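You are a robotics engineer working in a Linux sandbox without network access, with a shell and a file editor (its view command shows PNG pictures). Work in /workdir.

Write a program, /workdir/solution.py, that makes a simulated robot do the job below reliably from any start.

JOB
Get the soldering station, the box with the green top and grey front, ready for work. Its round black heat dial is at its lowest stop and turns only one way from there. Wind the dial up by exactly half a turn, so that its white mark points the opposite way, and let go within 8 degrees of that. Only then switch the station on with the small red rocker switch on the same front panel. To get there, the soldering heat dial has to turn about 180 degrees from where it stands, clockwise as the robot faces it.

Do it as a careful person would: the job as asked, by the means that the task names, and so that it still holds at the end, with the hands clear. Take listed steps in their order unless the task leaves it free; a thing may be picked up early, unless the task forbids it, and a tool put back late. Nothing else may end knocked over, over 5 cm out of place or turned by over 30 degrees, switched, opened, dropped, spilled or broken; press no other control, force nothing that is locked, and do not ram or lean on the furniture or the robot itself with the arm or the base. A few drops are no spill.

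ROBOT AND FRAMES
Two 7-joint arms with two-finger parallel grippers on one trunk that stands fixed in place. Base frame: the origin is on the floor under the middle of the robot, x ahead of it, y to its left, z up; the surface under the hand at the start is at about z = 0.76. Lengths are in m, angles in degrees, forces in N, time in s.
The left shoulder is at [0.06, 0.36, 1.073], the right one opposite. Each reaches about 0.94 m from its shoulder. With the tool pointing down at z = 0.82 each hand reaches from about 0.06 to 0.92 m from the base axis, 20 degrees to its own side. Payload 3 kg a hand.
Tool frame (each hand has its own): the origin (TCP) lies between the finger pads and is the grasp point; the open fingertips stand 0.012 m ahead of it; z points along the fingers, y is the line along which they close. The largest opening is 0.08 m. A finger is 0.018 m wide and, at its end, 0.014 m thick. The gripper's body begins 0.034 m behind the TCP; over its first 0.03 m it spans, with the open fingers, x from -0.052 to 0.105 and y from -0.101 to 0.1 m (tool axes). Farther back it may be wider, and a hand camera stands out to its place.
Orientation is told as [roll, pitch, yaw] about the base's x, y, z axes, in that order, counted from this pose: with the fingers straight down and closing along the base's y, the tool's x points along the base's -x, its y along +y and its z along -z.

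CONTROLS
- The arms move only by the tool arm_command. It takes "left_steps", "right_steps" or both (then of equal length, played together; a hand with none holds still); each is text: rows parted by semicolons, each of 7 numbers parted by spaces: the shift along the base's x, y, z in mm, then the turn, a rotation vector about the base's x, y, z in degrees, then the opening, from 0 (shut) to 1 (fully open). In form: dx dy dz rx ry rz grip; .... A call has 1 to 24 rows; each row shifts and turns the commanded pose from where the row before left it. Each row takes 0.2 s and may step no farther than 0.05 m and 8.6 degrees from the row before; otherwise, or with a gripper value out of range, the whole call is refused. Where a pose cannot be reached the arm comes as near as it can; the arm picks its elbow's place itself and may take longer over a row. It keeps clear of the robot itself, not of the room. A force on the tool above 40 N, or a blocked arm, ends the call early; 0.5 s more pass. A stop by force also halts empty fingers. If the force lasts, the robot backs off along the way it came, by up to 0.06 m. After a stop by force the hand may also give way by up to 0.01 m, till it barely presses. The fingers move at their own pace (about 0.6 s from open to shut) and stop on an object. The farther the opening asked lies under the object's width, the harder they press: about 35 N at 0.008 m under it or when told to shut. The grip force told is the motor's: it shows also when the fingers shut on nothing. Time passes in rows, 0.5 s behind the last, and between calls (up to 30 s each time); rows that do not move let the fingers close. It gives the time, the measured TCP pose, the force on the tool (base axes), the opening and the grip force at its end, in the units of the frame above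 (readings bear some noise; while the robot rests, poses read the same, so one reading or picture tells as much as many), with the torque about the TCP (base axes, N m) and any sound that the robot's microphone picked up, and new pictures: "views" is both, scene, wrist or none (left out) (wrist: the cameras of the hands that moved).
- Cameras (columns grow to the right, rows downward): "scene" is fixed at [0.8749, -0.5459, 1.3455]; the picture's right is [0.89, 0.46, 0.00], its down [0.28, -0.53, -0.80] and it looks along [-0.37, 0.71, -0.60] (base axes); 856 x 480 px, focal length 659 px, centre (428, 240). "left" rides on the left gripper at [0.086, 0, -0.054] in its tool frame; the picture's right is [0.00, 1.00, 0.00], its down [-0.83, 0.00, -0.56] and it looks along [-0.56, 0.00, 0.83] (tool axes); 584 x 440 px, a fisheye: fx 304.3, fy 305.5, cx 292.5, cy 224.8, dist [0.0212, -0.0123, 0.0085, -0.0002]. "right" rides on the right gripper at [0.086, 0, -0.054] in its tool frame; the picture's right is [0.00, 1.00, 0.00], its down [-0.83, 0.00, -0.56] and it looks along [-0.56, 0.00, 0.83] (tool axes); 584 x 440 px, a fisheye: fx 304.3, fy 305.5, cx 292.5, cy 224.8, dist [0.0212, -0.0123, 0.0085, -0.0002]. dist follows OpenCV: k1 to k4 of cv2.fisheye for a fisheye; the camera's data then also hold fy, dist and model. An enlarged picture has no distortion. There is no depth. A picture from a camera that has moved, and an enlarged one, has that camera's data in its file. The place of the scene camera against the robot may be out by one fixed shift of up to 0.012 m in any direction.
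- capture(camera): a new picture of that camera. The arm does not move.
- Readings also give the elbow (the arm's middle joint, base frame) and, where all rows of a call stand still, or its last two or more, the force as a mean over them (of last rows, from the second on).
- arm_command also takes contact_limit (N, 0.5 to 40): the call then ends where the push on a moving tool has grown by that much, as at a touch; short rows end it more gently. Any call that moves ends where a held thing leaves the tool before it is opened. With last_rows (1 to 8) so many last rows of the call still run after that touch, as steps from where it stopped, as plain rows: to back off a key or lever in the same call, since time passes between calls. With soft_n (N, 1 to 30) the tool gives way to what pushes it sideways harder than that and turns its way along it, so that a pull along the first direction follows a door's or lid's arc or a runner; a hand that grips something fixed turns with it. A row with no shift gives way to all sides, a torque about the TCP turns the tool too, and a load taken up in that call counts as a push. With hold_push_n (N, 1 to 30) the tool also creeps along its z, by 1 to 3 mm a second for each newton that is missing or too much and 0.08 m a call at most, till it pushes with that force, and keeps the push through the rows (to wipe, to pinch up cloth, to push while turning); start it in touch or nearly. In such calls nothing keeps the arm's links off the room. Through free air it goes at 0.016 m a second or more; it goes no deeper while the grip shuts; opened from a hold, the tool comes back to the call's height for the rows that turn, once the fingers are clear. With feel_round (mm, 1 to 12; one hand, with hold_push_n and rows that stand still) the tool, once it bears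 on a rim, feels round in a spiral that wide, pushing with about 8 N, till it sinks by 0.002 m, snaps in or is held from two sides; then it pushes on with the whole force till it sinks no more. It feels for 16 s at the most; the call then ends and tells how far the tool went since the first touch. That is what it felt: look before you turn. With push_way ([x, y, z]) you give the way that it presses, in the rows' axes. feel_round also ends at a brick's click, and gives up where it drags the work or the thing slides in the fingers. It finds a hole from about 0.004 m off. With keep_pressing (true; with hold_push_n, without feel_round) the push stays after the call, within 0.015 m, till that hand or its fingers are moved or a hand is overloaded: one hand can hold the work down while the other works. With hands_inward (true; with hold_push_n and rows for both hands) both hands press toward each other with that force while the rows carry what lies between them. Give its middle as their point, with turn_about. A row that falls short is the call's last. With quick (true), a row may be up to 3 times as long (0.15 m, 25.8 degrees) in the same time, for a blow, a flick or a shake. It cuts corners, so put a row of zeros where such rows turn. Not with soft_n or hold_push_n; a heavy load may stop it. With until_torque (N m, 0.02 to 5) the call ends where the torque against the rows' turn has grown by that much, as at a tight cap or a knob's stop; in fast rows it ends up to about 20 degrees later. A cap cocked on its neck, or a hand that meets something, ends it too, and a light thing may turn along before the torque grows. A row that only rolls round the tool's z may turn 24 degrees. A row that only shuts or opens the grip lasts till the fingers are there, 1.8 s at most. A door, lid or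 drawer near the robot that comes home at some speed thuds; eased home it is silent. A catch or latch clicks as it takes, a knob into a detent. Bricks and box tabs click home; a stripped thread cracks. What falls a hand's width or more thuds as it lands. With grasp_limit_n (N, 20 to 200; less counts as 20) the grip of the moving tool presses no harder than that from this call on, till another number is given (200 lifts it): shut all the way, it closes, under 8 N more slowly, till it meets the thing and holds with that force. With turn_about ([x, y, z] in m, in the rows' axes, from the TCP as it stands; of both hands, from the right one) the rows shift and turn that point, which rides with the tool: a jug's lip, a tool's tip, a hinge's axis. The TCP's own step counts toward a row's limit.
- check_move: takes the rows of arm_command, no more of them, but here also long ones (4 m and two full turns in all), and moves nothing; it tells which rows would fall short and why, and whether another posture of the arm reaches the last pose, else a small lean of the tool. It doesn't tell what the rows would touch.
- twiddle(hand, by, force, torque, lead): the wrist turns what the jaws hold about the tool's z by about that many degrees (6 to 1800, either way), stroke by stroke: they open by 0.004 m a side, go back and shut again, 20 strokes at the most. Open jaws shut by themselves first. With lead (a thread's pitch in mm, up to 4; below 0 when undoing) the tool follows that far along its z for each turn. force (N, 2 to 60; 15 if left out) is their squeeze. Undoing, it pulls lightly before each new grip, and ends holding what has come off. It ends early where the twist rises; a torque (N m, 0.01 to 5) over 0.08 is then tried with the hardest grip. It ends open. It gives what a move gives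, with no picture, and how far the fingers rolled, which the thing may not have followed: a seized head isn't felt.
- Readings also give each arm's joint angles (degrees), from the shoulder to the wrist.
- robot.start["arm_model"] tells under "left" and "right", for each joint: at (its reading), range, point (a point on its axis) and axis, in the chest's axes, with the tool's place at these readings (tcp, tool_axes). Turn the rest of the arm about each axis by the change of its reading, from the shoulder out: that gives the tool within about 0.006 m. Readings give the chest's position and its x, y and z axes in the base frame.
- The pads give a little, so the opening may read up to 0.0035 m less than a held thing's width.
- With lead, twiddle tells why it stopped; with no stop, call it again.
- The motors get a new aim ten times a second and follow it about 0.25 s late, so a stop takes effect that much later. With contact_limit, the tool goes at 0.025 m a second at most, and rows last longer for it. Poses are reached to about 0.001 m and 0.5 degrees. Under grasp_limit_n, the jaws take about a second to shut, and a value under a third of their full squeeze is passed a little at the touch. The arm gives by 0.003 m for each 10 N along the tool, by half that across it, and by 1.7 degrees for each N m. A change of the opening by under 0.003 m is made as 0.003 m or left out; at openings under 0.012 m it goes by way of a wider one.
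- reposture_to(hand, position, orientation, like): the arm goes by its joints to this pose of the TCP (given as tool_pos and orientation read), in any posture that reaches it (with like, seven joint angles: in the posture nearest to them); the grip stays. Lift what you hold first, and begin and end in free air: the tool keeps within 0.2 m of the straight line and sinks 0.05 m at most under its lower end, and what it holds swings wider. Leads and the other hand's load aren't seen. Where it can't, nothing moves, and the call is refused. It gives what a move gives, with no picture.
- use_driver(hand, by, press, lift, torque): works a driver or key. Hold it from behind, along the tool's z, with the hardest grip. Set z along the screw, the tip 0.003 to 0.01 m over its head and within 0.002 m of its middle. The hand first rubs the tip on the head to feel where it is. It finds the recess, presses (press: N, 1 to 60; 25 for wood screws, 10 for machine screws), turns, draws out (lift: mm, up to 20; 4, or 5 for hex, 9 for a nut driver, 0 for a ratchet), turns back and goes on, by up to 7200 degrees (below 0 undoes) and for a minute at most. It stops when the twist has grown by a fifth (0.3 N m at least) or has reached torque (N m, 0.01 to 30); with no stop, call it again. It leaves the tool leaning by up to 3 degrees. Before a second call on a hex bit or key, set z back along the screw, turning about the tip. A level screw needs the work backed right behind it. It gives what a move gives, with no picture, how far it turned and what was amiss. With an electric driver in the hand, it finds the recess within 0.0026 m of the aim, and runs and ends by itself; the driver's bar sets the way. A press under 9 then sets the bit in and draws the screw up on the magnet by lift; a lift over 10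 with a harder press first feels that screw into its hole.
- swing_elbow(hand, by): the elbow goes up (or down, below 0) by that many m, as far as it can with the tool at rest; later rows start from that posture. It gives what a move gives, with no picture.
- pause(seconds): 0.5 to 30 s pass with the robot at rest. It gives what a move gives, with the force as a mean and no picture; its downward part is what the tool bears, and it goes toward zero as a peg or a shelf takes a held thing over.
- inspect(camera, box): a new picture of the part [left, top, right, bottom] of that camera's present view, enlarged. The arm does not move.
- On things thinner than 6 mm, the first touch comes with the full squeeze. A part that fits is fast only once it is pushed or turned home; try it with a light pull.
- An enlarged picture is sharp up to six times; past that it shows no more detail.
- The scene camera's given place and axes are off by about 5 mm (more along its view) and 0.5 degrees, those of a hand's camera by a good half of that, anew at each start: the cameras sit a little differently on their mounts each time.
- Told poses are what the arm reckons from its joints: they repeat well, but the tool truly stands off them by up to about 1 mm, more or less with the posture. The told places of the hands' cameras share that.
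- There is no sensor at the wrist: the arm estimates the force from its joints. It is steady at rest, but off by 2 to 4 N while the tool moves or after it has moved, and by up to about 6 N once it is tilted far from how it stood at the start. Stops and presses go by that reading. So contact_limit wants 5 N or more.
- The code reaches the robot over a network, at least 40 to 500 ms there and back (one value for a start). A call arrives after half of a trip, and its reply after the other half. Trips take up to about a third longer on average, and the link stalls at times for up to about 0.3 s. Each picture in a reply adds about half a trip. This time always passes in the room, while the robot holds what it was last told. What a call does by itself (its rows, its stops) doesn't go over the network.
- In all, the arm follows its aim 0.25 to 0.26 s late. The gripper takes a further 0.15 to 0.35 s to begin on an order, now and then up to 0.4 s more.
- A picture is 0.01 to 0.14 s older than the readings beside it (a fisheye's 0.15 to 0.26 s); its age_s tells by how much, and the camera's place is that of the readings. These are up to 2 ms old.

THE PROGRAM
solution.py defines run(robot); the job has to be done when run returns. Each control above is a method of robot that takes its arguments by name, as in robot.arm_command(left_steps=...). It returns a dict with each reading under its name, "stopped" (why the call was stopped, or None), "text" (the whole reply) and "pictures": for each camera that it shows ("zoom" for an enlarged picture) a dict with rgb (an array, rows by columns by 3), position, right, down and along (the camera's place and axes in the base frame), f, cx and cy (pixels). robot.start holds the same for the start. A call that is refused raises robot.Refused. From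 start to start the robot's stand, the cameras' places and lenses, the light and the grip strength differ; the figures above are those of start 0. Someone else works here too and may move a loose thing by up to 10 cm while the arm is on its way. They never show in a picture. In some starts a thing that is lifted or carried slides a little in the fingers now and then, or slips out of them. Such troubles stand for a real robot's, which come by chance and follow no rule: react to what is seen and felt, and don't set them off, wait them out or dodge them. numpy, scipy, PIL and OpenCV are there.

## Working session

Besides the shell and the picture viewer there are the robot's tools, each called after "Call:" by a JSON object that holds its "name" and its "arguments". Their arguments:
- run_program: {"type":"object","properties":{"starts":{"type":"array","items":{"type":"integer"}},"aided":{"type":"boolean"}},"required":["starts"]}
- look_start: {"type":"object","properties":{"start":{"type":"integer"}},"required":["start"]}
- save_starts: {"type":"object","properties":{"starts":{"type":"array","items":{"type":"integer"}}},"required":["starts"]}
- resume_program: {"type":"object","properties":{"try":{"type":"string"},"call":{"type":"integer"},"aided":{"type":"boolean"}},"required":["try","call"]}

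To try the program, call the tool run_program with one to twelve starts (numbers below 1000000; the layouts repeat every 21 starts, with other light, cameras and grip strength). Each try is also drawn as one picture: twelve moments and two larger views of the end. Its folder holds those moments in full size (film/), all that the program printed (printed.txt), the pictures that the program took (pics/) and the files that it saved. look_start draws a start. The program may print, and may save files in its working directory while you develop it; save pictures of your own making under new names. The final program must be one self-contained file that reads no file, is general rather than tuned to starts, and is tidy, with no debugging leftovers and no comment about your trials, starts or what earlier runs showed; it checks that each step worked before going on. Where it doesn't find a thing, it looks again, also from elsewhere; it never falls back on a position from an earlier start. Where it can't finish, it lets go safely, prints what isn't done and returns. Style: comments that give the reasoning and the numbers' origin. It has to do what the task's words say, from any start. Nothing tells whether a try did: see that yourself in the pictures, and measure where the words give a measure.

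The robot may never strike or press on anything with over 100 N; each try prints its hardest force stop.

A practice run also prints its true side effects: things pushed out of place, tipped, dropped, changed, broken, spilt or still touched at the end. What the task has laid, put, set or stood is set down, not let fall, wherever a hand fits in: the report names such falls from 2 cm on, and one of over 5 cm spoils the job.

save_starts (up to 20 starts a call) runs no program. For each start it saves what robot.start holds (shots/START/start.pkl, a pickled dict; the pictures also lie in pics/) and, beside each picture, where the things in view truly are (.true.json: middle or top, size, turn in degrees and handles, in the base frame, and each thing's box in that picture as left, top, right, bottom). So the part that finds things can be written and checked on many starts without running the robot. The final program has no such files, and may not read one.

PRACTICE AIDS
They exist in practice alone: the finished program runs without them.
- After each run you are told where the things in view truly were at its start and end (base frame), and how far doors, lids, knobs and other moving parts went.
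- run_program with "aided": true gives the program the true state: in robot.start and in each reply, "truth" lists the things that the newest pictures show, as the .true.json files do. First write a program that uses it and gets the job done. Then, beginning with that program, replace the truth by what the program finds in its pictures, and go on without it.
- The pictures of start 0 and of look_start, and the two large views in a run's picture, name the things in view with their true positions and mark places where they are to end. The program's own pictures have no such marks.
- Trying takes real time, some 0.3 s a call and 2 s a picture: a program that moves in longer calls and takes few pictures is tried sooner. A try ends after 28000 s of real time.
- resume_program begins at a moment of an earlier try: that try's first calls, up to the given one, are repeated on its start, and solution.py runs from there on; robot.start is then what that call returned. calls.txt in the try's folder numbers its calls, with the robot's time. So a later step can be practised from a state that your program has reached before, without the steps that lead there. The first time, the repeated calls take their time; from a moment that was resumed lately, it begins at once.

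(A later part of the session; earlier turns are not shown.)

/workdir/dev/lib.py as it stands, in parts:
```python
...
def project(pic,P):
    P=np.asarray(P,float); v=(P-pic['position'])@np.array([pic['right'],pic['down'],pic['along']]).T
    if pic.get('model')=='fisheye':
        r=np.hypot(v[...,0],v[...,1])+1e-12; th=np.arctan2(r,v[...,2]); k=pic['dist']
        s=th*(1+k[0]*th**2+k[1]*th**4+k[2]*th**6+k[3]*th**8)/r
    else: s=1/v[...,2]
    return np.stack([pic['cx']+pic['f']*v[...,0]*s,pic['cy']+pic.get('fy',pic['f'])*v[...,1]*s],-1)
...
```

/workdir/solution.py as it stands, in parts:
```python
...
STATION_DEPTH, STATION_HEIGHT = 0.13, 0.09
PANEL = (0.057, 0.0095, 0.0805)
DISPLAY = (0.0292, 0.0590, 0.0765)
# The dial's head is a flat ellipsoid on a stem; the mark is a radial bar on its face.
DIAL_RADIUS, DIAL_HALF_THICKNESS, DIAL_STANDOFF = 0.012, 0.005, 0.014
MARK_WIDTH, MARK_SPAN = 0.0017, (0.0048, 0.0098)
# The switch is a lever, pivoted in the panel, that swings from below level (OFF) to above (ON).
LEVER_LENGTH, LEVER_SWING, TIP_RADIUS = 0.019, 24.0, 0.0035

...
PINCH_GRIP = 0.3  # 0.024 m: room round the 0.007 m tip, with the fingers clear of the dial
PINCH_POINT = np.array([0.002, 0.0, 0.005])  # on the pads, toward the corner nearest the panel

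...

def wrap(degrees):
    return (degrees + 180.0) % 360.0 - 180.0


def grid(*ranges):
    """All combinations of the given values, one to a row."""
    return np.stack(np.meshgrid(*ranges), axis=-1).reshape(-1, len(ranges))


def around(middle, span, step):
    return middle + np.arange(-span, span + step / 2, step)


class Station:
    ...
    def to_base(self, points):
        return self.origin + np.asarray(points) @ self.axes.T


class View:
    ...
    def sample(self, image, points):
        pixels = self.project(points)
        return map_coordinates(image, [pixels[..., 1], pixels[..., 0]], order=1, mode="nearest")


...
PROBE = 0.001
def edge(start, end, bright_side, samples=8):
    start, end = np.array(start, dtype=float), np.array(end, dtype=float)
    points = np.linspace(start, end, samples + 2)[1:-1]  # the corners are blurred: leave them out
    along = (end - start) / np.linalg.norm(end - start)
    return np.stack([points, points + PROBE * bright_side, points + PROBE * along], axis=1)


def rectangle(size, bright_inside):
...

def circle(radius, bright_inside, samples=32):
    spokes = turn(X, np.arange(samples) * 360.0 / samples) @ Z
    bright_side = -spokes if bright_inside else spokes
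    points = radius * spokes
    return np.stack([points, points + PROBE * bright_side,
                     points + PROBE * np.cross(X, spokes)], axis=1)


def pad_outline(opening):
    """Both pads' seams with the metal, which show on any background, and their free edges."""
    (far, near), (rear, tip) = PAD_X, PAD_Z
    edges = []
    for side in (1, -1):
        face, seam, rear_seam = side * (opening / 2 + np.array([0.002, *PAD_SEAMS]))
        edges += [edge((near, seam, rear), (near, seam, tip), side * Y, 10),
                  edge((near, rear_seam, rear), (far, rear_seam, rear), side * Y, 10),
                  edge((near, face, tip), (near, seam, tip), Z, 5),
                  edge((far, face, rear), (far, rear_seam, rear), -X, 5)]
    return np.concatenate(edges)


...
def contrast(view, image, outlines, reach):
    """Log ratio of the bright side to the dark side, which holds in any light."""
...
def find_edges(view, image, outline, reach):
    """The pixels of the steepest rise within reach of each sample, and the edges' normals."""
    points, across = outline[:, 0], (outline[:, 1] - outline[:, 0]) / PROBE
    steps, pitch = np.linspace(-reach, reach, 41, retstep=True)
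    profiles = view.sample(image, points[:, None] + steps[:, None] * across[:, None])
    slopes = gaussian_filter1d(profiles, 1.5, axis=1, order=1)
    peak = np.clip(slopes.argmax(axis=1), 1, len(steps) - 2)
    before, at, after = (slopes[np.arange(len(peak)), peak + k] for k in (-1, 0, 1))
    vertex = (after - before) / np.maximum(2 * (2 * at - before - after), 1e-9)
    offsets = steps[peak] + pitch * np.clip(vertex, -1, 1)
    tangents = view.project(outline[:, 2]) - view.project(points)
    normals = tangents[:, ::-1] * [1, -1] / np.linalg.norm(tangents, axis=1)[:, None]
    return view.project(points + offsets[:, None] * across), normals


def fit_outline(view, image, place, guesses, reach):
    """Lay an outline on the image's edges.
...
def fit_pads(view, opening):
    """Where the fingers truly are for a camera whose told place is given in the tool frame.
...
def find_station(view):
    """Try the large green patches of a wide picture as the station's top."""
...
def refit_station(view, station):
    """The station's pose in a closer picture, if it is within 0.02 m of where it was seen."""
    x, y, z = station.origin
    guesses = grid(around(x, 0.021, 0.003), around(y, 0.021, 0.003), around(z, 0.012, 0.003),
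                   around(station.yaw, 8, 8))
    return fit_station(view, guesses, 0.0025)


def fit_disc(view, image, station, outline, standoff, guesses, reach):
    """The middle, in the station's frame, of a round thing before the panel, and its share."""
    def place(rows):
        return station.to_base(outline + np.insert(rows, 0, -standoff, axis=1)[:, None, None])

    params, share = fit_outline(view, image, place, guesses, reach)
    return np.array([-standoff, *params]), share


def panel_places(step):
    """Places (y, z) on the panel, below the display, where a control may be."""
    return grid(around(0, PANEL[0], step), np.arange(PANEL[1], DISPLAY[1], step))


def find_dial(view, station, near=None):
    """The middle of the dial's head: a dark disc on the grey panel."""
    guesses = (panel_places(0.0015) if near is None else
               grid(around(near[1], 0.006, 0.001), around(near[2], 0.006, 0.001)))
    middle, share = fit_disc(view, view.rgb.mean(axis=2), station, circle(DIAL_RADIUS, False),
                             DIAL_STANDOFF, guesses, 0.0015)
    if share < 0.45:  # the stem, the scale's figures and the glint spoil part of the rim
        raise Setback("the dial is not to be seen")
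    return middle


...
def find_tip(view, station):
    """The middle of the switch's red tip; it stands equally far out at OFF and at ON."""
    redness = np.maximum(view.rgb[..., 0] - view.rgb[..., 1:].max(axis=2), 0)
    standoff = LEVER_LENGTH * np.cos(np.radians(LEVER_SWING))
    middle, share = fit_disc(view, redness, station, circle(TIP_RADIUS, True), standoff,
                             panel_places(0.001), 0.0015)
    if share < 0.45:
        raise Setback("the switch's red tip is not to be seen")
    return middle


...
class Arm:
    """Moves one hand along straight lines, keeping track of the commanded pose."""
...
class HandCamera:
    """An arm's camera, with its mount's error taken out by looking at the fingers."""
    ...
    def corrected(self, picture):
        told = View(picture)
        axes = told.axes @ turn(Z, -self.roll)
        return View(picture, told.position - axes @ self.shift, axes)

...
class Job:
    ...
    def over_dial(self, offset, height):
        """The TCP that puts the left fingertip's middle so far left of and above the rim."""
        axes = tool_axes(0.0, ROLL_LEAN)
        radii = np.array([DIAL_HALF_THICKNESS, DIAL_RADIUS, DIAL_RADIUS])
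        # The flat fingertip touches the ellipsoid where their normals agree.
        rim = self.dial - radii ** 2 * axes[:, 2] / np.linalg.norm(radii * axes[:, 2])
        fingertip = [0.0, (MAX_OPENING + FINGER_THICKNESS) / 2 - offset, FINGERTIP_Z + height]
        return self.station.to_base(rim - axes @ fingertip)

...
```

View /workdir/dev/v1.png

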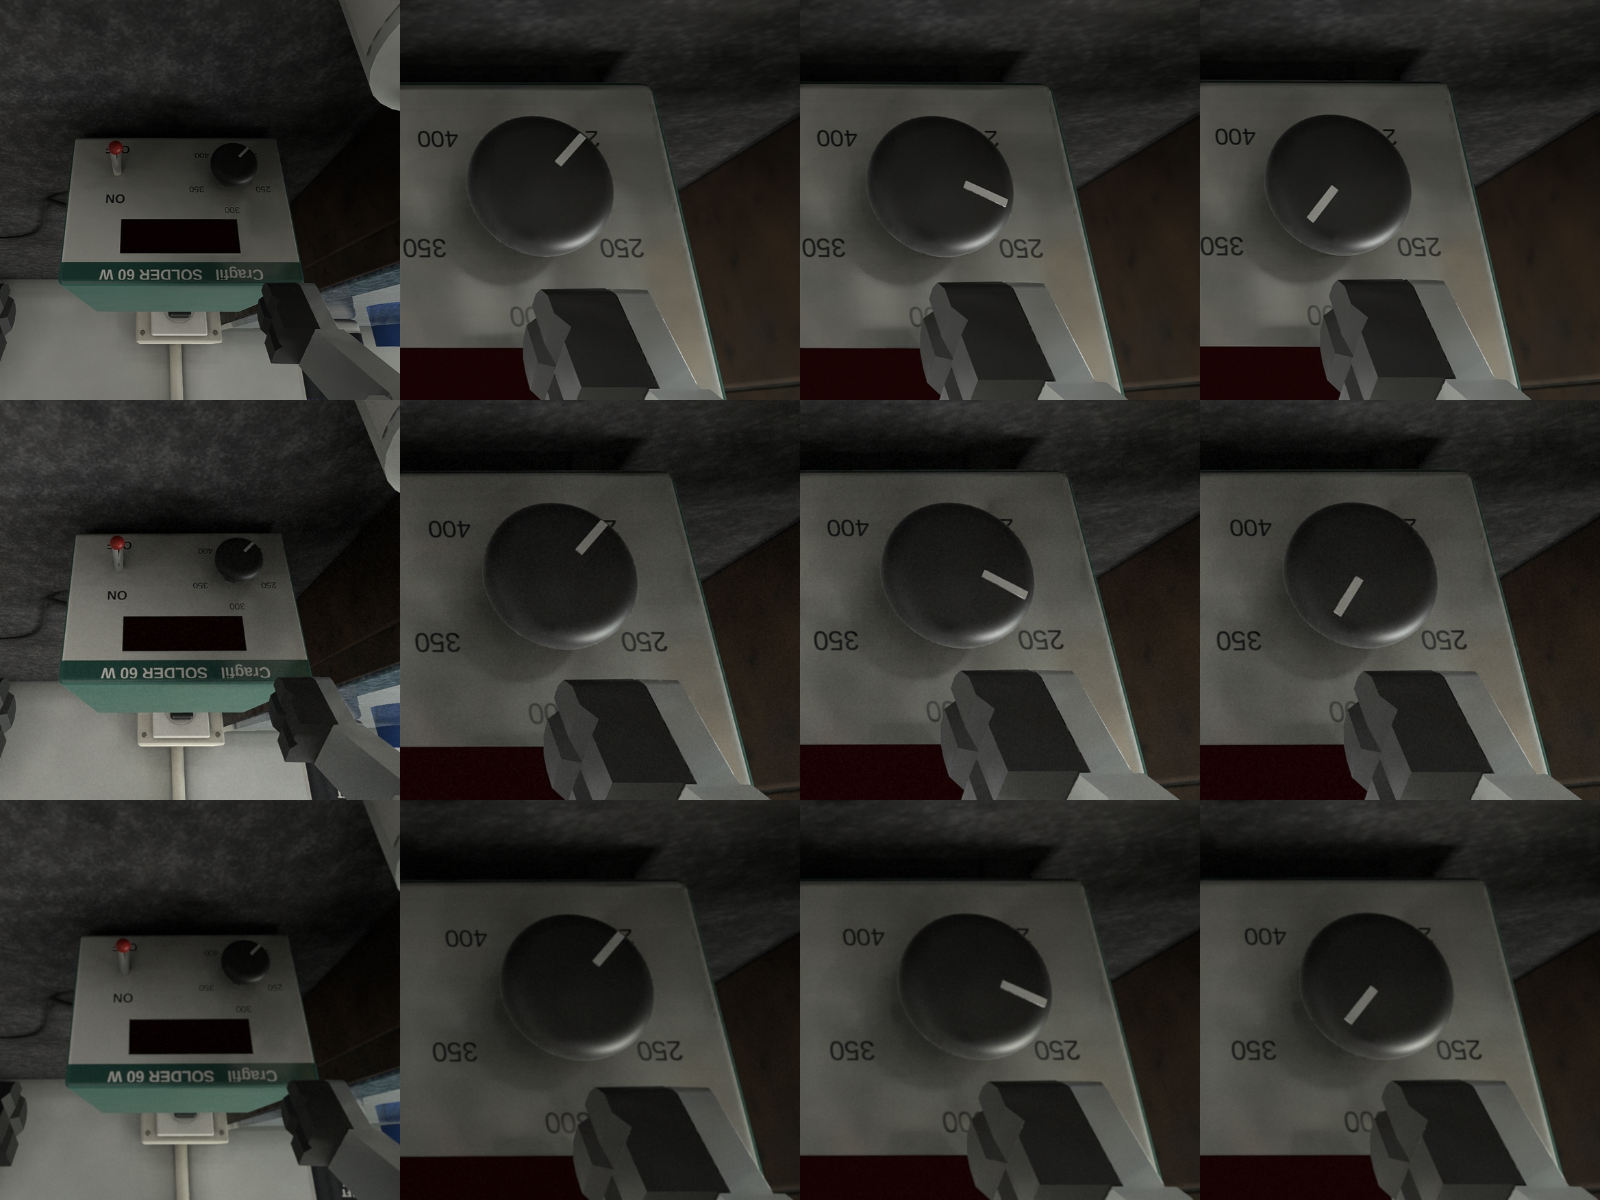

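```bash
cd /workdir; cat > dev/m1.py <<'E'
import sys,pickle; sys.path.insert(0,'/workdir')
import numpy as np, cv2, solution as S
from scipy.optimize import least_squares
np.set_printoptions(precision=2,suppress=True,linewidth=200)
class Rb: pass
# joint fit of panel sizes, with truth origin and per-start small translation of the camera
data=[]
for s in [1,2,8,16,3,37,15,20]:
    P=pickle.load(open(f'runs/009_start{s}/e5.pkl','rb')); rb=Rb(); rb.start=pickle.load(open(f'shots/{s}/start.pkl','rb'))
    arm=S.Arm(rb,'right'); cam=S.HandCamera(rb,arm)
    cam.shift,cam.roll,sh=S.fit_pads(cam.mount,arm.opening); O=np.array(P[0]['dial']['pivot'])+[0,-0.028,-0.033]
    for x in P:
        v=cam.corrected(x['pic'])
        if x['tag']=='lookout': st=S.find_station(v)
        elif x['tag'] in('far','hover','on'): st=S.refit_station(v,st)
        else: continue
        out=np.concatenate([S.rectangle(S.PANEL,True),S.rectangle(S.DISPLAY,False)])
        px,n=S.find_edges(v,v.rgb.min(2),st.to_base(out),0.0025)
        data.append((s,x['tag'],v,O,px,n))
def res(p,tags):
    out=np.concatenate([S.rectangle(p[:3],True),S.rectangle(p[3:6],False)])[:,0]
    r=[]
    for s,t,v,O,px,n in data:
        if t in tags: r.append(np.sum((v.project(O+out)-px)*n,1)*np.linalg.norm(O-v.position)/v.focal[0]*1000)
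    return np.concatenate(r)
for tags in (['lookout'],['far'],['hover','on']):
    f=least_squares(res,[*S.PANEL,*S.DISPLAY],args=(tags,),loss='cauchy',x_scale=0.001)
    print(tags,f.x*1000,np.median(abs(f.fun)))
# mark
for s in [1,16]:
    P=pickle.load(open(f'runs/009_start{s}/e5.pkl','rb')); rb=Rb(); rb.start=pickle.load(open(f'shots/{s}/start.pkl','rb'))
    arm=S.Arm(rb,'right'); cam=S.HandCamera(rb,arm); cam.shift,cam.roll,sh=S.fit_pads(cam.mount,arm.opening)
    for x in P:
        if x['tag'] not in('knob','hover'): continue
        v=cam.corrected(x['pic']); c=np.array(x['dial']['pivot'])-[0.019,0,0]
        g=np.arange(-0.016,0.016,0.00005); yy,zz=np.meshgrid(-g,-g)
        im=v.sample(v.rgb.mean(2),c+np.stack([0*yy,yy,zz],-1))
        a=np.radians(x['dial']['now']-135); m0=np.array([-np.sin(a),np.cos(a)])*0.0075
        near=np.hypot(yy-m0[0],zz-m0[1])<0.005; hi=np.percentile(im[near],96); lo=np.percentile(im[near],20)
        n,lab,stt,cen=cv2.connectedComponentsWithStats(((im>(hi*.6+lo*.4))).astype(np.uint8))
        k=min((k for k in range(1,n) if stt[k,4]>1000),key=lambda k:np.hypot(yy[lab==k].mean()-m0[0],zz[lab==k].mean()-m0[1]))
        p=np.stack([yy[lab==k],zz[lab==k]],1); w,e=np.linalg.eigh(np.cov(p.T)); d=e[:,1]*np.sign(e[:,1]@m0)
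        print(s,x['tag'],'size',np.sqrt(12*w)*1000,'mid',p.mean(0)@d*1000,'err',S.wrap(np.degrees(np.arctan2(-d[0],d[1])-a)).round(2))
E
python3 dev/m1.py
```

```text
['lookout'] [58.81  7.33 79.44 29.61 57.48 74.88] 0.9212453034036567
['far'] [58.2   8.16 80.08 29.8  57.85 75.52] 0.4567412499050547
['hover', 'on'] [58.1   7.99 79.91 29.79 57.75 75.5 ] 0.4143868260801872
1 hover size [1.43 7.62] mid 6.765518166182367 err -2.07
1 knob size [1.29 7.07] mid 6.699254639874709 err 0.01
1 knob size [1.34 7.07] mid 6.419286532361687 err 0.57
1 knob size [1.38 7.05] mid 6.165125515701479 err 0.72
1 knob size [1.26 7.03] mid 5.854373033110772 err 0.12
1 knob size [1.33 7.14] mid 5.979863478986854 err 0.11
1 knob size [1.29 7.16] mid 6.246472087848975 err 0.05
1 knob size [1.29 7.13] mid 6.213983160811919 err -0.06
1 knob size [1.29 7.16] mid 6.235716382393741 err -0.11
1 knob size [1.29 7.16] mid 6.246577864516093 err -0.02
1 knob size [1.29 7.13] mid 6.226366128426878 err -0.1
1 hover size [1.37 7.35] mid 6.587430097319175 err -0.32
16 hover size [1.41 7.21] mid 5.812620424257968 err 0.44
16 knob size [1.28 7.05] mid 6.177695484938068 err -0.07
16 knob size [1.36 7.05] mid 6.317458838353438 err 0.45
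16 knob size [1.36 7.02] mid 6.168627703138027 err 0.86
16 knob size [1.19 6.98] mid 6.072046894454104 err -0.08
16 knob size [1.27 7.1 ] mid 6.227484510018326 err -0.29
16 knob size [1.28 7.13] mid 6.452152762505513 err 0.07
16 knob size [1.27 7.08] mid 6.354879721498928 err -0.03
16 knob size [1.28 7.08] mid 6.43272115647937 err -0.1
16 knob size [1.28 7.08] mid 6.4282753071336245 err -0.03
16 knob size [1.28 7.07] mid 6.29243529750664 err 0.07
16 hover size [1.34 7.44] mid 7.273391599706858 err -0.6
```

```bash
cd /workdir; python3 - <<'E'
s=open('solution.py').read()
def rep(a,b):
    global s
    assert s.count(a)==1,a
    s=s.replace(a,b)
rep("PANEL = (0.057, 0.0095, 0.0805)\nDISPLAY = (0.0292, 0.0590, 0.0765)","PANEL = (0.0581, 0.008, 0.080)\nDISPLAY = (0.0298, 0.0578, 0.0755)")
rep("MARK_WIDTH, MARK_SPAN = 0.0017, (0.0048, 0.0098)","MARK_WIDTH, MARK_SPAN = 0.0013, (0.0030, 0.0096)")
rep("DIAL_RADIUS, DIAL_HALF_THICKNESS, DIAL_STANDOFF = 0.012, 0.005, 0.014\n","DIAL_RADIUS, DIAL_HALF_THICKNESS, DIAL_STANDOFF = 0.012, 0.005, 0.014\nDIAL_RADII = np.array([DIAL_HALF_THICKNESS, DIAL_RADIUS, DIAL_RADIUS])\n")
a=s.index("def circle("); b=s.index("def pad_outline")
s=s[:a]+'''def silhouettes(radii, middles, eye, bright_inside, samples=32):
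    """Ellipsoids seen from eye. Squeezed into a ball, each shows a circle across the sight."""
    sight = unit((eye - middles) / radii)[:, None]
    first = unit(np.cross(sight, Z))
    second = np.cross(sight, first)
    angles = np.linspace(0, 2 * np.pi, samples, endpoint=False)[:, None]
    spokes = radii * (np.cos(angles) * first + np.sin(angles) * second)
    along = radii * (np.cos(angles) * second - np.sin(angles) * first)
    points, bright_side = middles[:, None] + spokes, unit(-spokes if bright_inside else spokes)
    return np.stack([points, points + PROBE * bright_side, points + PROBE * unit(along)], axis=2)


'''+s[b:]
rep('''def wrap(degrees):''','''def unit(vectors):
    return vectors / np.linalg.norm(vectors, axis=-1, keepdims=True)


def wrap(degrees):''')
rep('''    along = (end - start) / np.linalg.norm(end - start)
    return np.stack([points, points + PROBE * bright_side, points + PROBE * along], axis=1)''','''    along = unit(end - start)
    return np.stack([points, points + PROBE * bright_side, points + PROBE * along], axis=1)''')
rep('''    normals = tangents[:, ::-1] * [1, -1] / np.linalg.norm(tangents, axis=1)[:, None]
    return view.project(points + offsets[:, None] * across), normals''','''    return view.project(points + offsets[:, None] * across), unit(tangents[:, ::-1] * [1, -1])''')
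a=s.index("def fit_disc("); b=s.index("def panel_places")
s=s[:a]+'''def fit_knob(view, image, station, radii, standoff, bright, guesses):
    """The middle, in the station's frame, of a round thing before the panel, and its share."""
    eye = (view.position - station.origin) @ station.axes

    def place(rows):
        middles = np.insert(rows, 0, -standoff, axis=1)
        return station.to_base(silhouettes(radii, middles, eye, bright))

    params, share = fit_outline(view, image, place, guesses, 0.0015)
    return np.array([-standoff, *params]), share


'''+s[b:]
rep('''    middle, share = fit_disc(view, view.rgb.mean(axis=2), station, circle(DIAL_RADIUS, False),
                             DIAL_STANDOFF, guesses, 0.0015)''','''    middle, share = fit_knob(view, view.rgb.mean(axis=2), station, DIAL_RADII, DIAL_STANDOFF,
                             False, guesses)''')
rep('''    middle, share = fit_disc(view, redness, station, circle(TIP_RADIUS, True), standoff,
                             panel_places(0.001), 0.0015)''','''    middle, share = fit_knob(view, redness, station, TIP_RADIUS, standoff, True, panel_places(0.001))''')
rep('''        radii = np.array([DIAL_HALF_THICKNESS, DIAL_RADIUS, DIAL_RADIUS])
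''','')
rep("rim = self.dial - radii ** 2 * axes[:, 2] / np.linalg.norm(radii * axes[:, 2])","rim = self.dial - DIAL_RADII * unit(DIAL_RADII * axes[:, 2])")
open('solution.py','w').write(s)
E
python3 dev/t1.py
```

```text
1 cal [-4.4  0.9  5.8] 0.11 0.92 0.5s
  lookout [-1.5 -1.7 -0.4] 0.1 [0.95] 0.4s
  far     [-0.9 -0.2 -0.1] 0.0 [1.0] 0.3s
  hover   [-0.8  0.  -0.4] -0.2 dial [-0.8 -0.2 -0.5] tip [-0.9  0.5  1.7] mark 0.0 lit False [1.0, 0.72, 1.0, 1.0] 0.6s
  hover   [-0.8 -0.2 -0.4] -0.2 dial [-0.6 -0.3 -0.6] tip [-0.9  0.3  1.8] mark 0.0 lit False [1.0, 0.72, 1.0, 1.0] 0.6s
  on      [-0.9  0.3 -0.4] -0.4 dial [-0.7  0.2 -0.6] tip [-1.1  0.9 -0. ] mark -0.2 lit True [0.88, 0.66, 1.0, 1.0] 0.6s
  knob [-0.2  0.5  0.7 -0.1  0.1  0.   0.1 -0.2 -0.  -0. ] 0.3 [ 6.6 10. ]
2 cal [0.6 0.3 9.2] -0.2 0.9 0.4s
  lookout [-0.4 -1.2  1.4] -0.2 [1.0] 0.3s
  far     [ 0.7 -0.2  1.3] -0.1 [1.0] 0.5s
  hover   [ 0.8 -0.   1.1] -0.2 dial [ 0.9 -0.1  1.1] tip [0.6 0.4 3.1] mark 1.1 lit False [1.0, 0.72, 1.0, 1.0] 0.7sTraceback (most recent call last):
  File "/workdir/dev/t1.py", line 19, in <module>
    d=S.find_dial(v,st,dial); m=S.read_mark(v,st,dial); errs.append((S.wrap(m+135-x['dial']['now']),np.linalg.norm(d-dial)*1000,shares[0]*10,shares[1]*10)); continue
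  File "/workdir/solution.py", line 312, in find_dial
    raise Setback("the dial is not to be seen")
solution.Setback: the dial is not to be seen
```

```bash
cd /workdir; cat > dev/v2.py <<'E'
import sys,pickle; sys.path.insert(0,'/workdir')
import numpy as np, cv2, solution as S
np.set_printoptions(precision=1,suppress=True,linewidth=200)
class Rb: pass
ims=[]
for s in [1,2,16]:
    P=pickle.load(open(f'runs/009_start{s}/e5.pkl','rb')); rb=Rb(); rb.start=pickle.load(open(f'shots/{s}/start.pkl','rb'))
    arm=S.Arm(rb,'right'); cam=S.HandCamera(rb,arm); cam.shift,cam.roll,sh=S.fit_pads(cam.mount,arm.opening)
    row=[]
    for x in P:
        v=cam.corrected(x['pic'])
        if x['tag']=='lookout': st=S.find_station(v); continue
        elif x['tag'] in('far','hover'):
            st=S.refit_station(v,st)
            if x['tag']=='far': continue
            dial=d=S.find_dial(v,st); sh=0
        elif x['tag']=='knob':
            g=S.grid(S.around(dial[1], 0.006, 0.001), S.around(dial[2], 0.006, 0.001))
            d,sh=S.fit_knob(v,v.rgb.mean(2),st,S.DIAL_RADII,S.DIAL_STANDOFF,False,g)
        else: continue
        o=st.to_base(S.silhouettes(S.DIAL_RADII,d[None],(v.position-st.origin)@st.axes,False))[0]
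        px=v.project(o[:,0]); c=px.mean(0); r=np.ptp(px,axis=0).max()*0.7
        M=np.array([[200/r,0,200-c[0]*200/r],[0,200/r,200-c[1]*200/r]])
        im=cv2.warpAffine(np.clip(v.rgb*1.8,0,255).astype(np.uint8),M,(400,400))
        con=S.contrast(v,v.rgb.mean(2),o,0.0015); e,_=S.find_edges(v,v.rgb.mean(2),o,0.0015)
        for p,k,q in zip(px,con,e):
            cv2.circle(im,tuple(int(t) for t in M@[*p,1]),2,(0,255,0) if k>0.15 else (255,0,0),-1)
            cv2.circle(im,tuple(int(t) for t in M@[*q,1]),1,(255,255,0),-1)
        cv2.putText(im,'%.2f'%sh,(5,20),0,0.6,(255,255,255))
        row.append(im)
    ims.append(np.hstack(row[:4]))
cv2.imwrite('dev/v2.png',np.vstack(ims)[...,::-1])
E
python3 dev/v2.py
```

```text
(no output)
```

View /workdir/dev/v2.png

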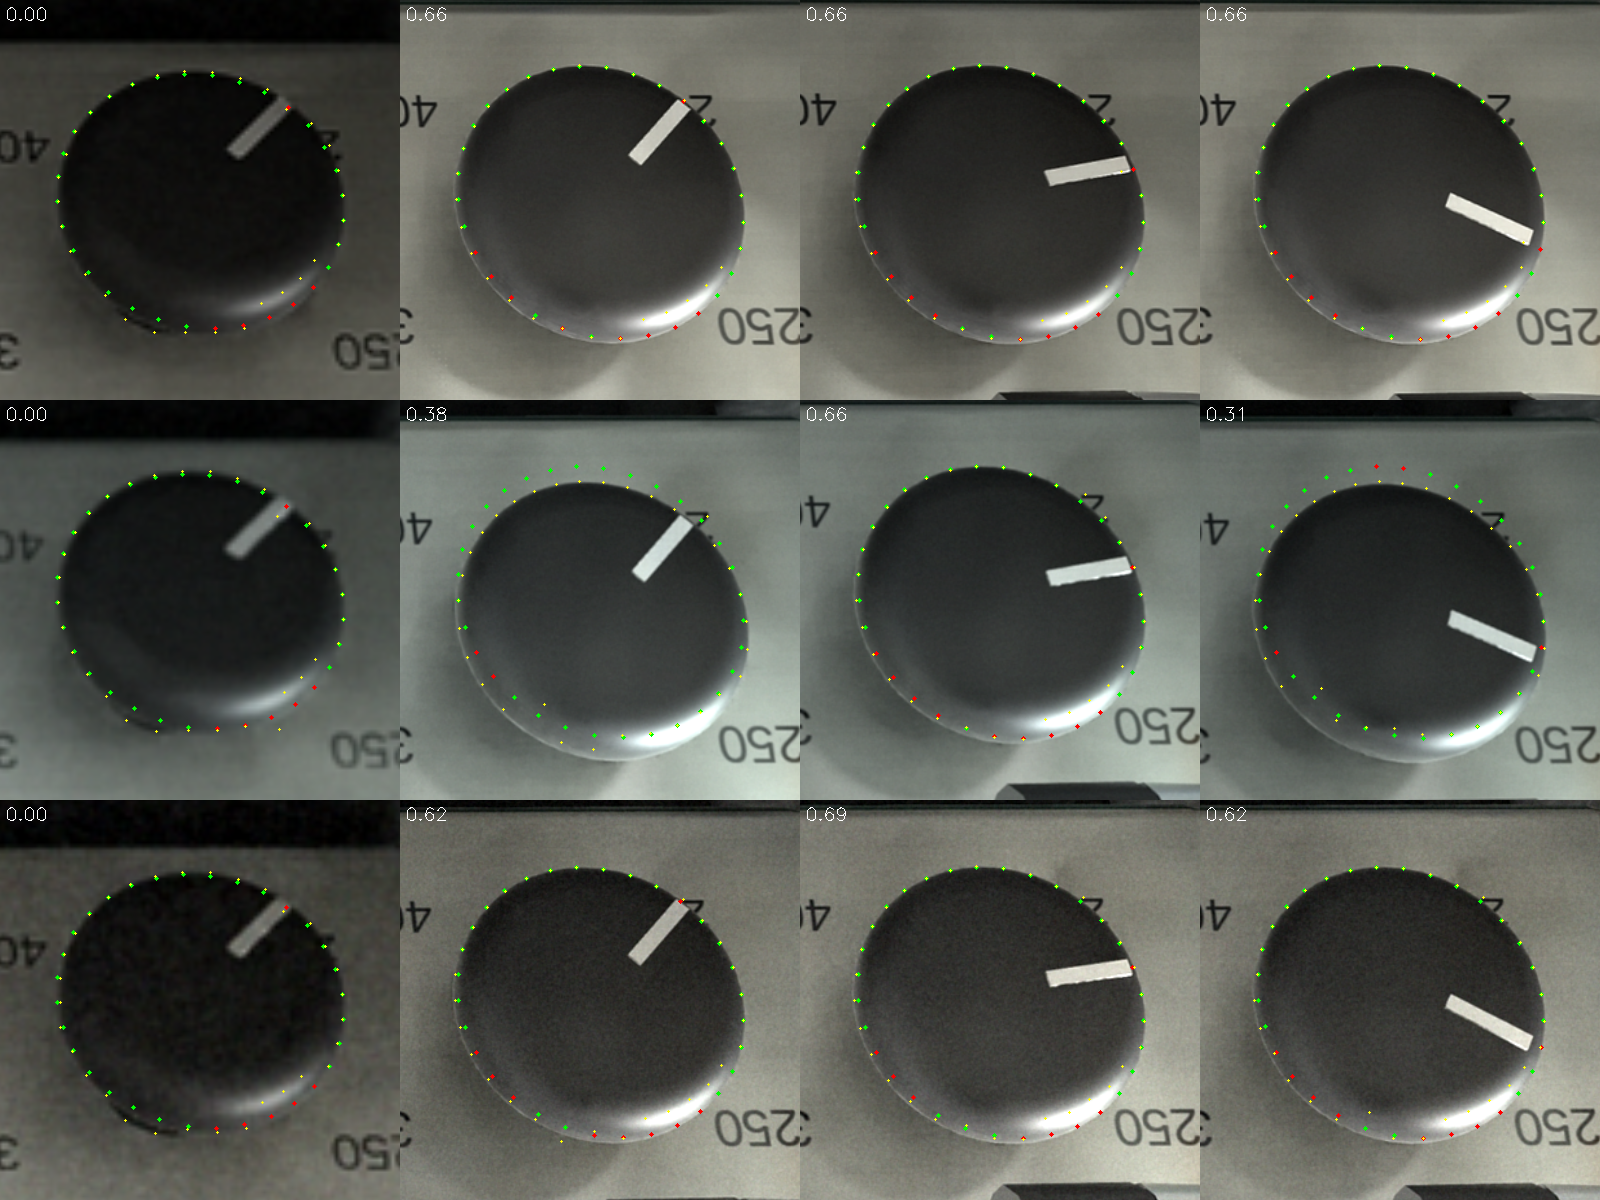

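```bash
cd /workdir; python3 - <<'E'
s=open('solution.py').read()
def rep(a,b):
    global s
    assert s.count(a)==1,a
    s=s.replace(a,b)
rep('''    """Ellipsoids seen from eye. Squeezed into a ball, each shows a circle across the sight."""
    sight = unit((eye - middles) / radii)[:, None]
    first = unit(np.cross(sight, Z))
    second = np.cross(sight, first)
    angles = np.linspace(0, 2 * np.pi, samples, endpoint=False)[:, None]
    spokes = radii * (np.cos(angles) * first + np.sin(angles) * second)
    along = radii * (np.cos(angles) * second - np.sin(angles) * first)
''','''    """Ellipsoids seen from eye. Squeezed into a ball, each shows a circle across the sight.

    The upper rim is left out: the lamps overhead glint on it and drown its edge.
    """
    sight = unit((eye - middles) / radii)[:, None]
    level = unit(np.cross(sight, Z))
    down = np.cross(sight, level)
    angles = np.radians(np.linspace(-105, 105, samples))[:, None]
    spokes = radii * (np.cos(angles) * down + np.sin(angles) * level)
    along = radii * (np.cos(angles) * level - np.sin(angles) * down)
''')
open('solution.py','w').write(s)
E
python3 dev/t1.py
cat > dev/m2.py <<'E'
import sys,pickle; sys.path.insert(0,'/workdir')
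import numpy as np, cv2, solution as S
from scipy.optimize import least_squares
np.set_printoptions(precision=2,suppress=True,linewidth=200)
class Rb: pass
data=[]
for s in [1,2,8,16,3,37,15,20]:
    P=pickle.load(open(f'runs/009_start{s}/e5.pkl','rb')); rb=Rb(); rb.start=pickle.load(open(f'shots/{s}/start.pkl','rb'))
    arm=S.Arm(rb,'right'); cam=S.HandCamera(rb,arm)
    cam.shift,cam.roll,sh=S.fit_pads(cam.mount,arm.opening); O=np.array(P[0]['dial']['pivot'])+[0,-0.028,-0.033]
    for x in P:
        v=cam.corrected(x['pic'])
        if x['tag']=='lookout': st=S.find_station(v); continue
        elif x['tag'] in('far','hover','on'): st=S.refit_station(v,st)
        else: continue
        t=S.find_tip(v,st); eye=(v.position-st.origin)@st.axes
        data.append((x['tag'],eye,S.unit(t-eye),x['switch']['now']))
print(x['switch'])
for tag in('far','hover','on'): print(tag,np.mean([d[1] for d in data if d[0]==tag],0)*1000,np.mean([d[2] for d in data if d[0]==tag],0),np.mean([d[3] for d in data if d[0]==tag]))
def res(p):
    r=[]
    for tag,e,d,a in data:
        a=np.radians(a); t=np.array([p[0]-p[3]*np.cos(a),p[1],p[2]+p[3]*np.sin(a)])
        r+=list(np.cross(t-e,d)*1000)
    return np.array(r)
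f=least_squares(res,[0,-.033,.031,.019],x_scale=.001); print(f.x*1000,f.fun.std())
f=least_squares(lambda p:res([0,p[0],p[1],p[2]]),[-.033,.031,.019],x_scale=.001); print(f.x*1000,f.fun.std())
E
python3 dev/m2.py
```

```text
1 cal [-4.4  0.9  5.8] 0.11 0.92 0.5s
  lookout [-1.5 -1.7 -0.4] 0.1 [0.95] 0.4s
  far     [-0.9 -0.2 -0.1] 0.0 [1.0] 0.4s
  hover   [-0.8  0.  -0.4] -0.2 dial [-0.8 -0.  -0.7] tip [-0.9  0.5  1.7] mark -0.9 lit False [1.0, 0.97, 1.0, 1.0] 0.7s
  hover   [-0.8 -0.2 -0.4] -0.2 dial [-0.6 -0.2 -0.7] tip [-0.9  0.3  1.7] mark 0.0 lit False [1.0, 1.0, 1.0, 1.0] 0.6s
  on      [-0.9  0.3 -0.4] -0.4 dial [-0.7  0.4 -0.7] tip [-1.1  0.9 -0.1] mark 1.1 lit True [0.88, 0.97, 1.0, 1.0] 0.6s
  knob [-0.1  0.5  0.7 -0.1  0.1  0.1  0.1 -0.1  0.  -0. ] 0.1 [ 9.1 10. ]
2 cal [0.6 0.3 9.2] -0.2 0.9 0.5s
  lookout [-0.4 -1.2  1.4] -0.2 [1.0] 0.4s
  far     [ 0.7 -0.2  1.3] -0.1 [1.0] 0.3s
  hover   [ 0.8 -0.   1.1] -0.2 dial [ 0.9 -0.   0.9] tip [0.6 0.4 3.1] mark 1.0 lit False [1.0, 0.94, 1.0, 1.0] 0.6s
  hover   [0.8 0.1 0.9] -0.3 dial [1.  0.1 0.7] tip [0.6 0.5 3. ] mark -0.3 lit False [1.0, 0.97, 1.0, 1.0] 0.5s
  on      [1.  0.2 0.9] -0.4 dial [1.2 0.2 0.7] tip [0.8 0.7 1.1] mark -0.0 lit True [0.88, 0.97, 1.0, 1.0] 0.6s
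  knob [ 0.   0.6  0.5 -0.1 -0.   0.1 -0.1 -0. ] 0.3 [ 9.4 10. ]
8 cal [ 0.8 -0.7  0.8] 0.05 0.78 0.4s
  on      [-0.3 -0.3  0.4] -0.2 dial [-0.2 -0.4  0.3] tip [-0.4  0.2  0.8] mark -0.1 lit True [0.88, 0.97, 1.0, 1.0] 0.7s
  knob [ 0.   0.2  1.4  0.2  0.  -0.2 -0.2 -0.1  0.  -0.2] 0.2 [8.8 9.6]
16 cal [-2.4 -1.6  0.4] -0.14 0.97 0.4s
  lookout [-1.8 -0.8  3.2] 0.5 [0.98] 0.3s
  far     [0.8 0.1 0.7] 0.1 [0.94] 0.3s
  hover   [ 0.5  0.4 -0.1] -0.0 dial [ 0.5  0.3 -0.4] tip [0.5 0.8 1.9] mark 0.2 lit False [1.0, 0.97, 1.0, 1.0] 0.6s
  hover   [ 0.6  0.3 -0.3] -0.0 dial [ 0.6  0.2 -0.6] tip [0.6 0.7 1.8] mark -0.9 lit False [1.0, 1.0, 1.0, 1.0] 0.6s
  on      [ 0.6  0.5 -0.1] -0.2 dial [ 0.7  0.4 -0.4] tip [0.5 0.9 0.1] mark -0.7 lit True [0.91, 1.0, 1.0, 1.0] 0.7s
  knob [-0.1  0.7  0.8 -0.4 -0.4 -0.1 -0.1 -0.  -0.  -0.1] 0.7 [ 9.1 10. ]
3 cal [-4.7  0.2  1.7] -0.05 0.98 0.4s
  on      [ 0.3 -0.3 -0.5] -0.6 dial [ 0.6 -1.2 -0.8] tip [-0.  -0.7 -0.3] mark -0.1 lit True [0.88, 1.0, 1.0, 1.0] 0.7s
  knob [-0.   0.5  0.9 -0.1 -0.1  0.1  0.1] 0.4 [ 9.1 10. ]
37 cal [-3.3  0.9 -4.6] 0.1 0.98 0.5s
  on      [-0.   0.4 -0.4] 0.1 dial [-0.1  0.3 -0.7] tip [ 0.   0.8 -0.1] mark -0.5 lit True [0.88, 0.97, 1.0, 1.0] 0.7s
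  knob [-0.1  0.3  0.3 -0.   0.   0.  -0.   0.1 -0.  -0. ] 0.3 [ 8.8 10. ]
15 cal [ 2.2  0.6 -2.3] 0.09 1.0 0.5s
  on      [-0.1  1.   0.5] -0.0 dial [-0.1  0.9  0. ] tip [-0.1  1.3  0.6] mark 0.3 lit True [0.89, 0.97, 1.0, 0.92] 0.6s
  knob [-0.1  0.3  0.1 -0.2 -0.5 -0.2] 0.4 [ 9.1 10. ]
20 cal [-0.2  2.8 -0.1] 0.1 0.98 0.5s
  on      [-0.3  0.2 -0. ] -0.0 dial [-0.3  0.2 -0.3] tip [-0.3  0.6  0.2] mark -0.6 lit True [0.88, 0.97, 1.0, 1.0] 0.7s
  knob [ 0.1  0.5  0.7  0.  -0.2  0.   0.1] 0.4 [ 9.1 10. ]
{'name': 'soldering station switch', 'centre': [0.845, -0.053, 0.795], 'handles': [[0.84, -0.053, 0.797]], 'moves': 'turns', 'axis': [0.0, 1.0, 0.0], 'pivot': [0.855, -0.053, 0.791], 'now': 24.0, 'shut_open': [-24.0, 24.0]}
far [-222.82  -16.55  161.3 ] [ 0.83 -0.07 -0.55] -24.0
hover [-162.79  -17.39  116.25] [ 0.84 -0.09 -0.53] -24.0
on [-162.56  -17.79  116.93] [ 0.88 -0.09 -0.47] 23.975
[  2.2  -33.02  29.88  17.01] 0.07298663387039828
[-32.83  31.03  16.76] 0.0777061064671588
```

```bash
cd /workdir; python3 - <<'E'
s=open('solution.py').read()
def rep(a,b):
    global s
    assert s.count(a)==1,a
    s=s.replace(a,b)
rep("TIP_RADIUS = 0.019, 24.0","TIP_RADIUS = 0.017, 24.0")
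rep("PINCH_POINT = np.array([0.002, 0.0, 0.005])","PINCH_POINT = np.array([0.004, 0.0, 0.005])")
rep("    if share < 0.45:  # the stem, the scale's figures and the glint spoil part of the rim\n","    if share < 0.6:\n")
rep("    if share < 0.45:\n","    if share < 0.6:\n")
open('solution.py','w').write(s)
E
cp solution.py dev/solution_v2.py
```

```text
(no output)
```

Call:
{"name": "run_program", "arguments": {"starts": [0]}}

```text
start 0: the program ran to its end; ended at 90 s after 48 calls; force stops 0; side effects: none; picture: runs/010_start0/film.png
truly, at the start (base frame, m): soldering heat dial middle [0.794, 0.008, 0.793], turned to 0.0 degrees (shut 0.0, open 270.0); soldering station switch middle [0.795, -0.053, 0.786], turned to -24.0 degrees (shut -24.0, open 24.0); white charging case lid middle [0.774, 0.216, 0.863], turned to -0.0 degrees (shut 0.0, open 105.0); cleaning cloth middle [0.669, 0.304, 0.772], its own corners [[0.633, 0.37, 0.763], [0.628, 0.364, 0.769], [0.611, 0.359, 0.772], [0.633, 0.37, 0.78]], 28% lying open; earbud charging case middle [0.797, 0.222, 0.863], turned 104.0 degrees; cell tester middle [0.615, 0.17, 0.786], turned -90.0 degrees; solder reel middle [0.67, -0.28, 0.774], turned -90.0 degrees; spray bottle trigger middle [0.833, -0.281, 0.985], turned to -0.0 degrees (shut 0.0, open 20.0); metal spudger middle [0.572, 0.315, 0.762], turned -102.0 degrees; precision screwdriver middle [0.546, 0.319, 0.764], turned 76.0 degrees; cell test button middle [0.58, 0.141, 0.784], slid to -0.0 (shut 0.0, open 0.002); white earbud middle [0.632, 0.386, 0.767], turned 162.0 degrees; cleaning brush middle [0.51, 0.331, 0.767], turned -88.0 degrees; finished repairs tray middle [0.59, -0.41, 0.774], turned -90.0 degrees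; spray bottle middle [0.82, -0.315, 0.895], turned -110.0 degrees; silicone ear tip middle [0.626, 0.401, 0.765], turned 162.0 degrees
truly, at the end (base frame, m): soldering heat dial middle [0.794, 0.008, 0.793], turned to 177.3 degrees (shut 0.0, open 270.0); soldering station switch middle [0.795, -0.053, 0.795], turned to 24.0 degrees (shut -24.0, open 24.0); alcohol dispenser middle [0.695, 0.05, 0.799], turned -90.0 degrees; soldering iron middle [0.634, -0.15, 0.794], turned -180.0 degrees; length of solder wire middle [0.671, -0.051, 0.76], turned -80.0 degrees; charging circuit board middle [0.61, -0.015, 0.762], turned -82.0 degrees; soldering station middle [0.87, -0.02, 0.805], turned -90.0 degrees; soldering iron stand middle [0.642, -0.166, 0.781], turned -180.0 degrees; charging circuit board middle [0.545, -0.005, 0.762], turned -104.0 degrees; spray bottle trigger middle [0.833, -0.281, 0.985], turned to -0.0 degrees (shut 0.0, open 20.0); cell test button middle [0.58, 0.141, 0.784], slid to -0.0 (shut 0.0, open 0.002); cleaning brush middle [0.51, 0.331, 0.767], turned -88.0 degrees; cell tester middle [0.615, 0.17, 0.786], turned -90.0 degrees; silicone ear tip middle [0.53, 0.09, 0.763], turned -98.0 degrees; white charging case lid middle [0.774, 0.216, 0.863], turned to -0.0 degrees (shut 0.0, open 105.0); precision screwdriver middle [0.546, 0.319, 0.764], turned 76.0 degrees
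truly, parts that move: soldering heat dial turns from 0 (shut) to 270 (open) degrees: 0 at the start, 0 to 177.3 on the way, 177.3 at the end; soldering station switch turns from -24 (shut) to 24 (open) degrees: -24 at the start, -24 to 24 on the way, 24 at the end; white charging case lid turns from 0 (shut) to 105 (open) degrees: -0 at the start, -0 to -0 on the way, -0 at the end; spray bottle trigger turns from 0 (shut) to 20 (open) degrees: -0 at the start, -0 to -0 on the way, -0 at the end; cell test button slides from 0 (shut) to 2 (open) mm: -0 at the start, -0 to -0 on the way, -0 at the end; pliers handle turns from 0 (shut) to 25 (open) degrees: -0 at the start, -0 to -0 on the way, -0 at the end
The dial is wound up by 176.8 degrees and the station is on.
```

View /workdir/runs/010_start0/film.png

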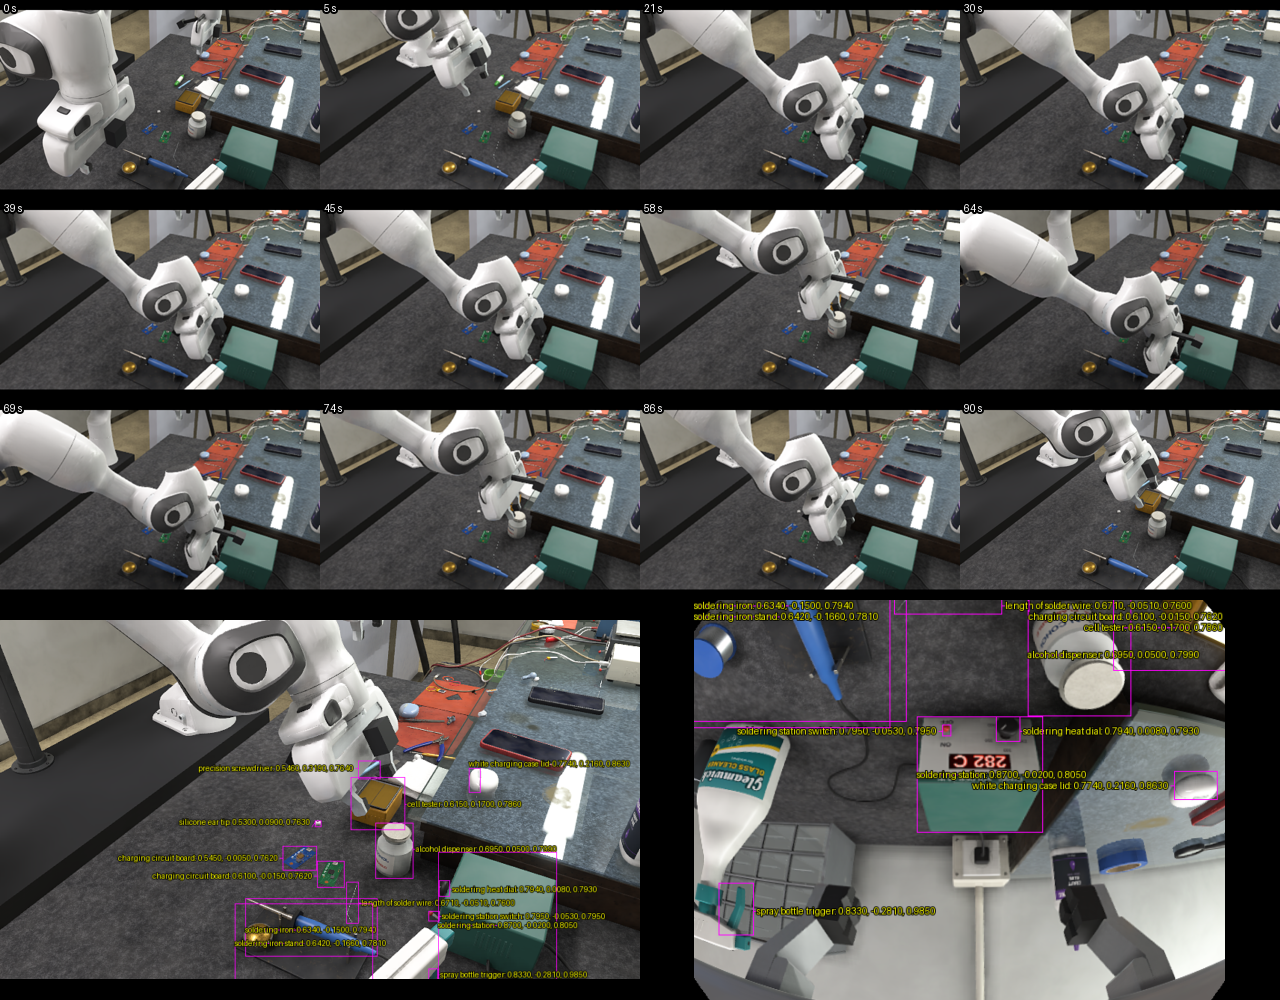

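```bash
cd /workdir; cut -c1-260 runs/010_start0/calls.txt; ls runs/010_start0 runs/010_start0/pics runs/010_start0/film
```

```text
1 2.0 s arm_command
2 4.7 s arm_command
3 4.8 s inspect
4 5.5 s capture
5 7.5 s arm_command
6 7.7 s inspect
7 9.5 s arm_command
8 9.6 s inspect
9 13.6 s arm_command
10 13.7 s inspect
11 16.5 s arm_command
12 20.9 s arm_command
13 21.1 s inspect
14 25.5 s arm_command
15 25.6 s inspect
16 30.0 s arm_command
17 30.2 s inspect
18 34.6 s arm_command
19 34.7 s inspect
20 39.2 s arm_command
21 39.3 s inspect
22 43.2 s arm_command
23 43.3 s inspect
24 44.5 s arm_command
25 46.4 s arm_command
26 47.4 s arm_command
27 47.6 s inspect
28 49.1 s arm_command
29 49.3 s inspect
30 51.4 s arm_command
31 54.6 s arm_command
32 57.9 s arm_command
33 59.4 s arm_command
34 63.6 s arm_command
35 65.7 s arm_command
36 68.9 s arm_command
37 70.2 s arm_command
38 72.0 s arm_command
39 74.1 s arm_command
40 77.3 s arm_command
41 80.5 s arm_command
42 82.6 s arm_command
43 84.4 s arm_command
44 85.5 s arm_command
45 85.6 s inspect
46 87.1 s arm_command
47 87.3 s inspect
48 89.4 s arm_command
runs/010_start0:
calls.txt
film
film.png
pics
printed.txt
solution.py

runs/010_start0/film:
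00_0s.png
01_5s.png
02_21s.png
03_30s.png
04_39s.png
05_45s.png
06_58s.png
07_64s.png
08_69s.png
09_74s.png
10_86s.png
11_90s.png

runs/010_start0/pics:
000_left.json
000_left.png
000_right.json
000_right.png
000_scene.json
000_scene.png
003_zoom.json
003_zoom.png
004_right.json
004_right.png
007_zoom.json
007_zoom.png
009_zoom.json
009_zoom.png
012_zoom.json
012_zoom.png
016_zoom.json
016_zoom.png
018_zoom.json
018_zoom.png
021_zoom.json
021_zoom.png
023_zoom.json
023_zoom.png
026_zoom.json
026_zoom.png
028_zoom.json
028_zoom.png
033_zoom.json
033_zoom.png
035_zoom.json
035_zoom.png
057_zoom.json
057_zoom.png
060_zoom.json
060_zoom.png
```

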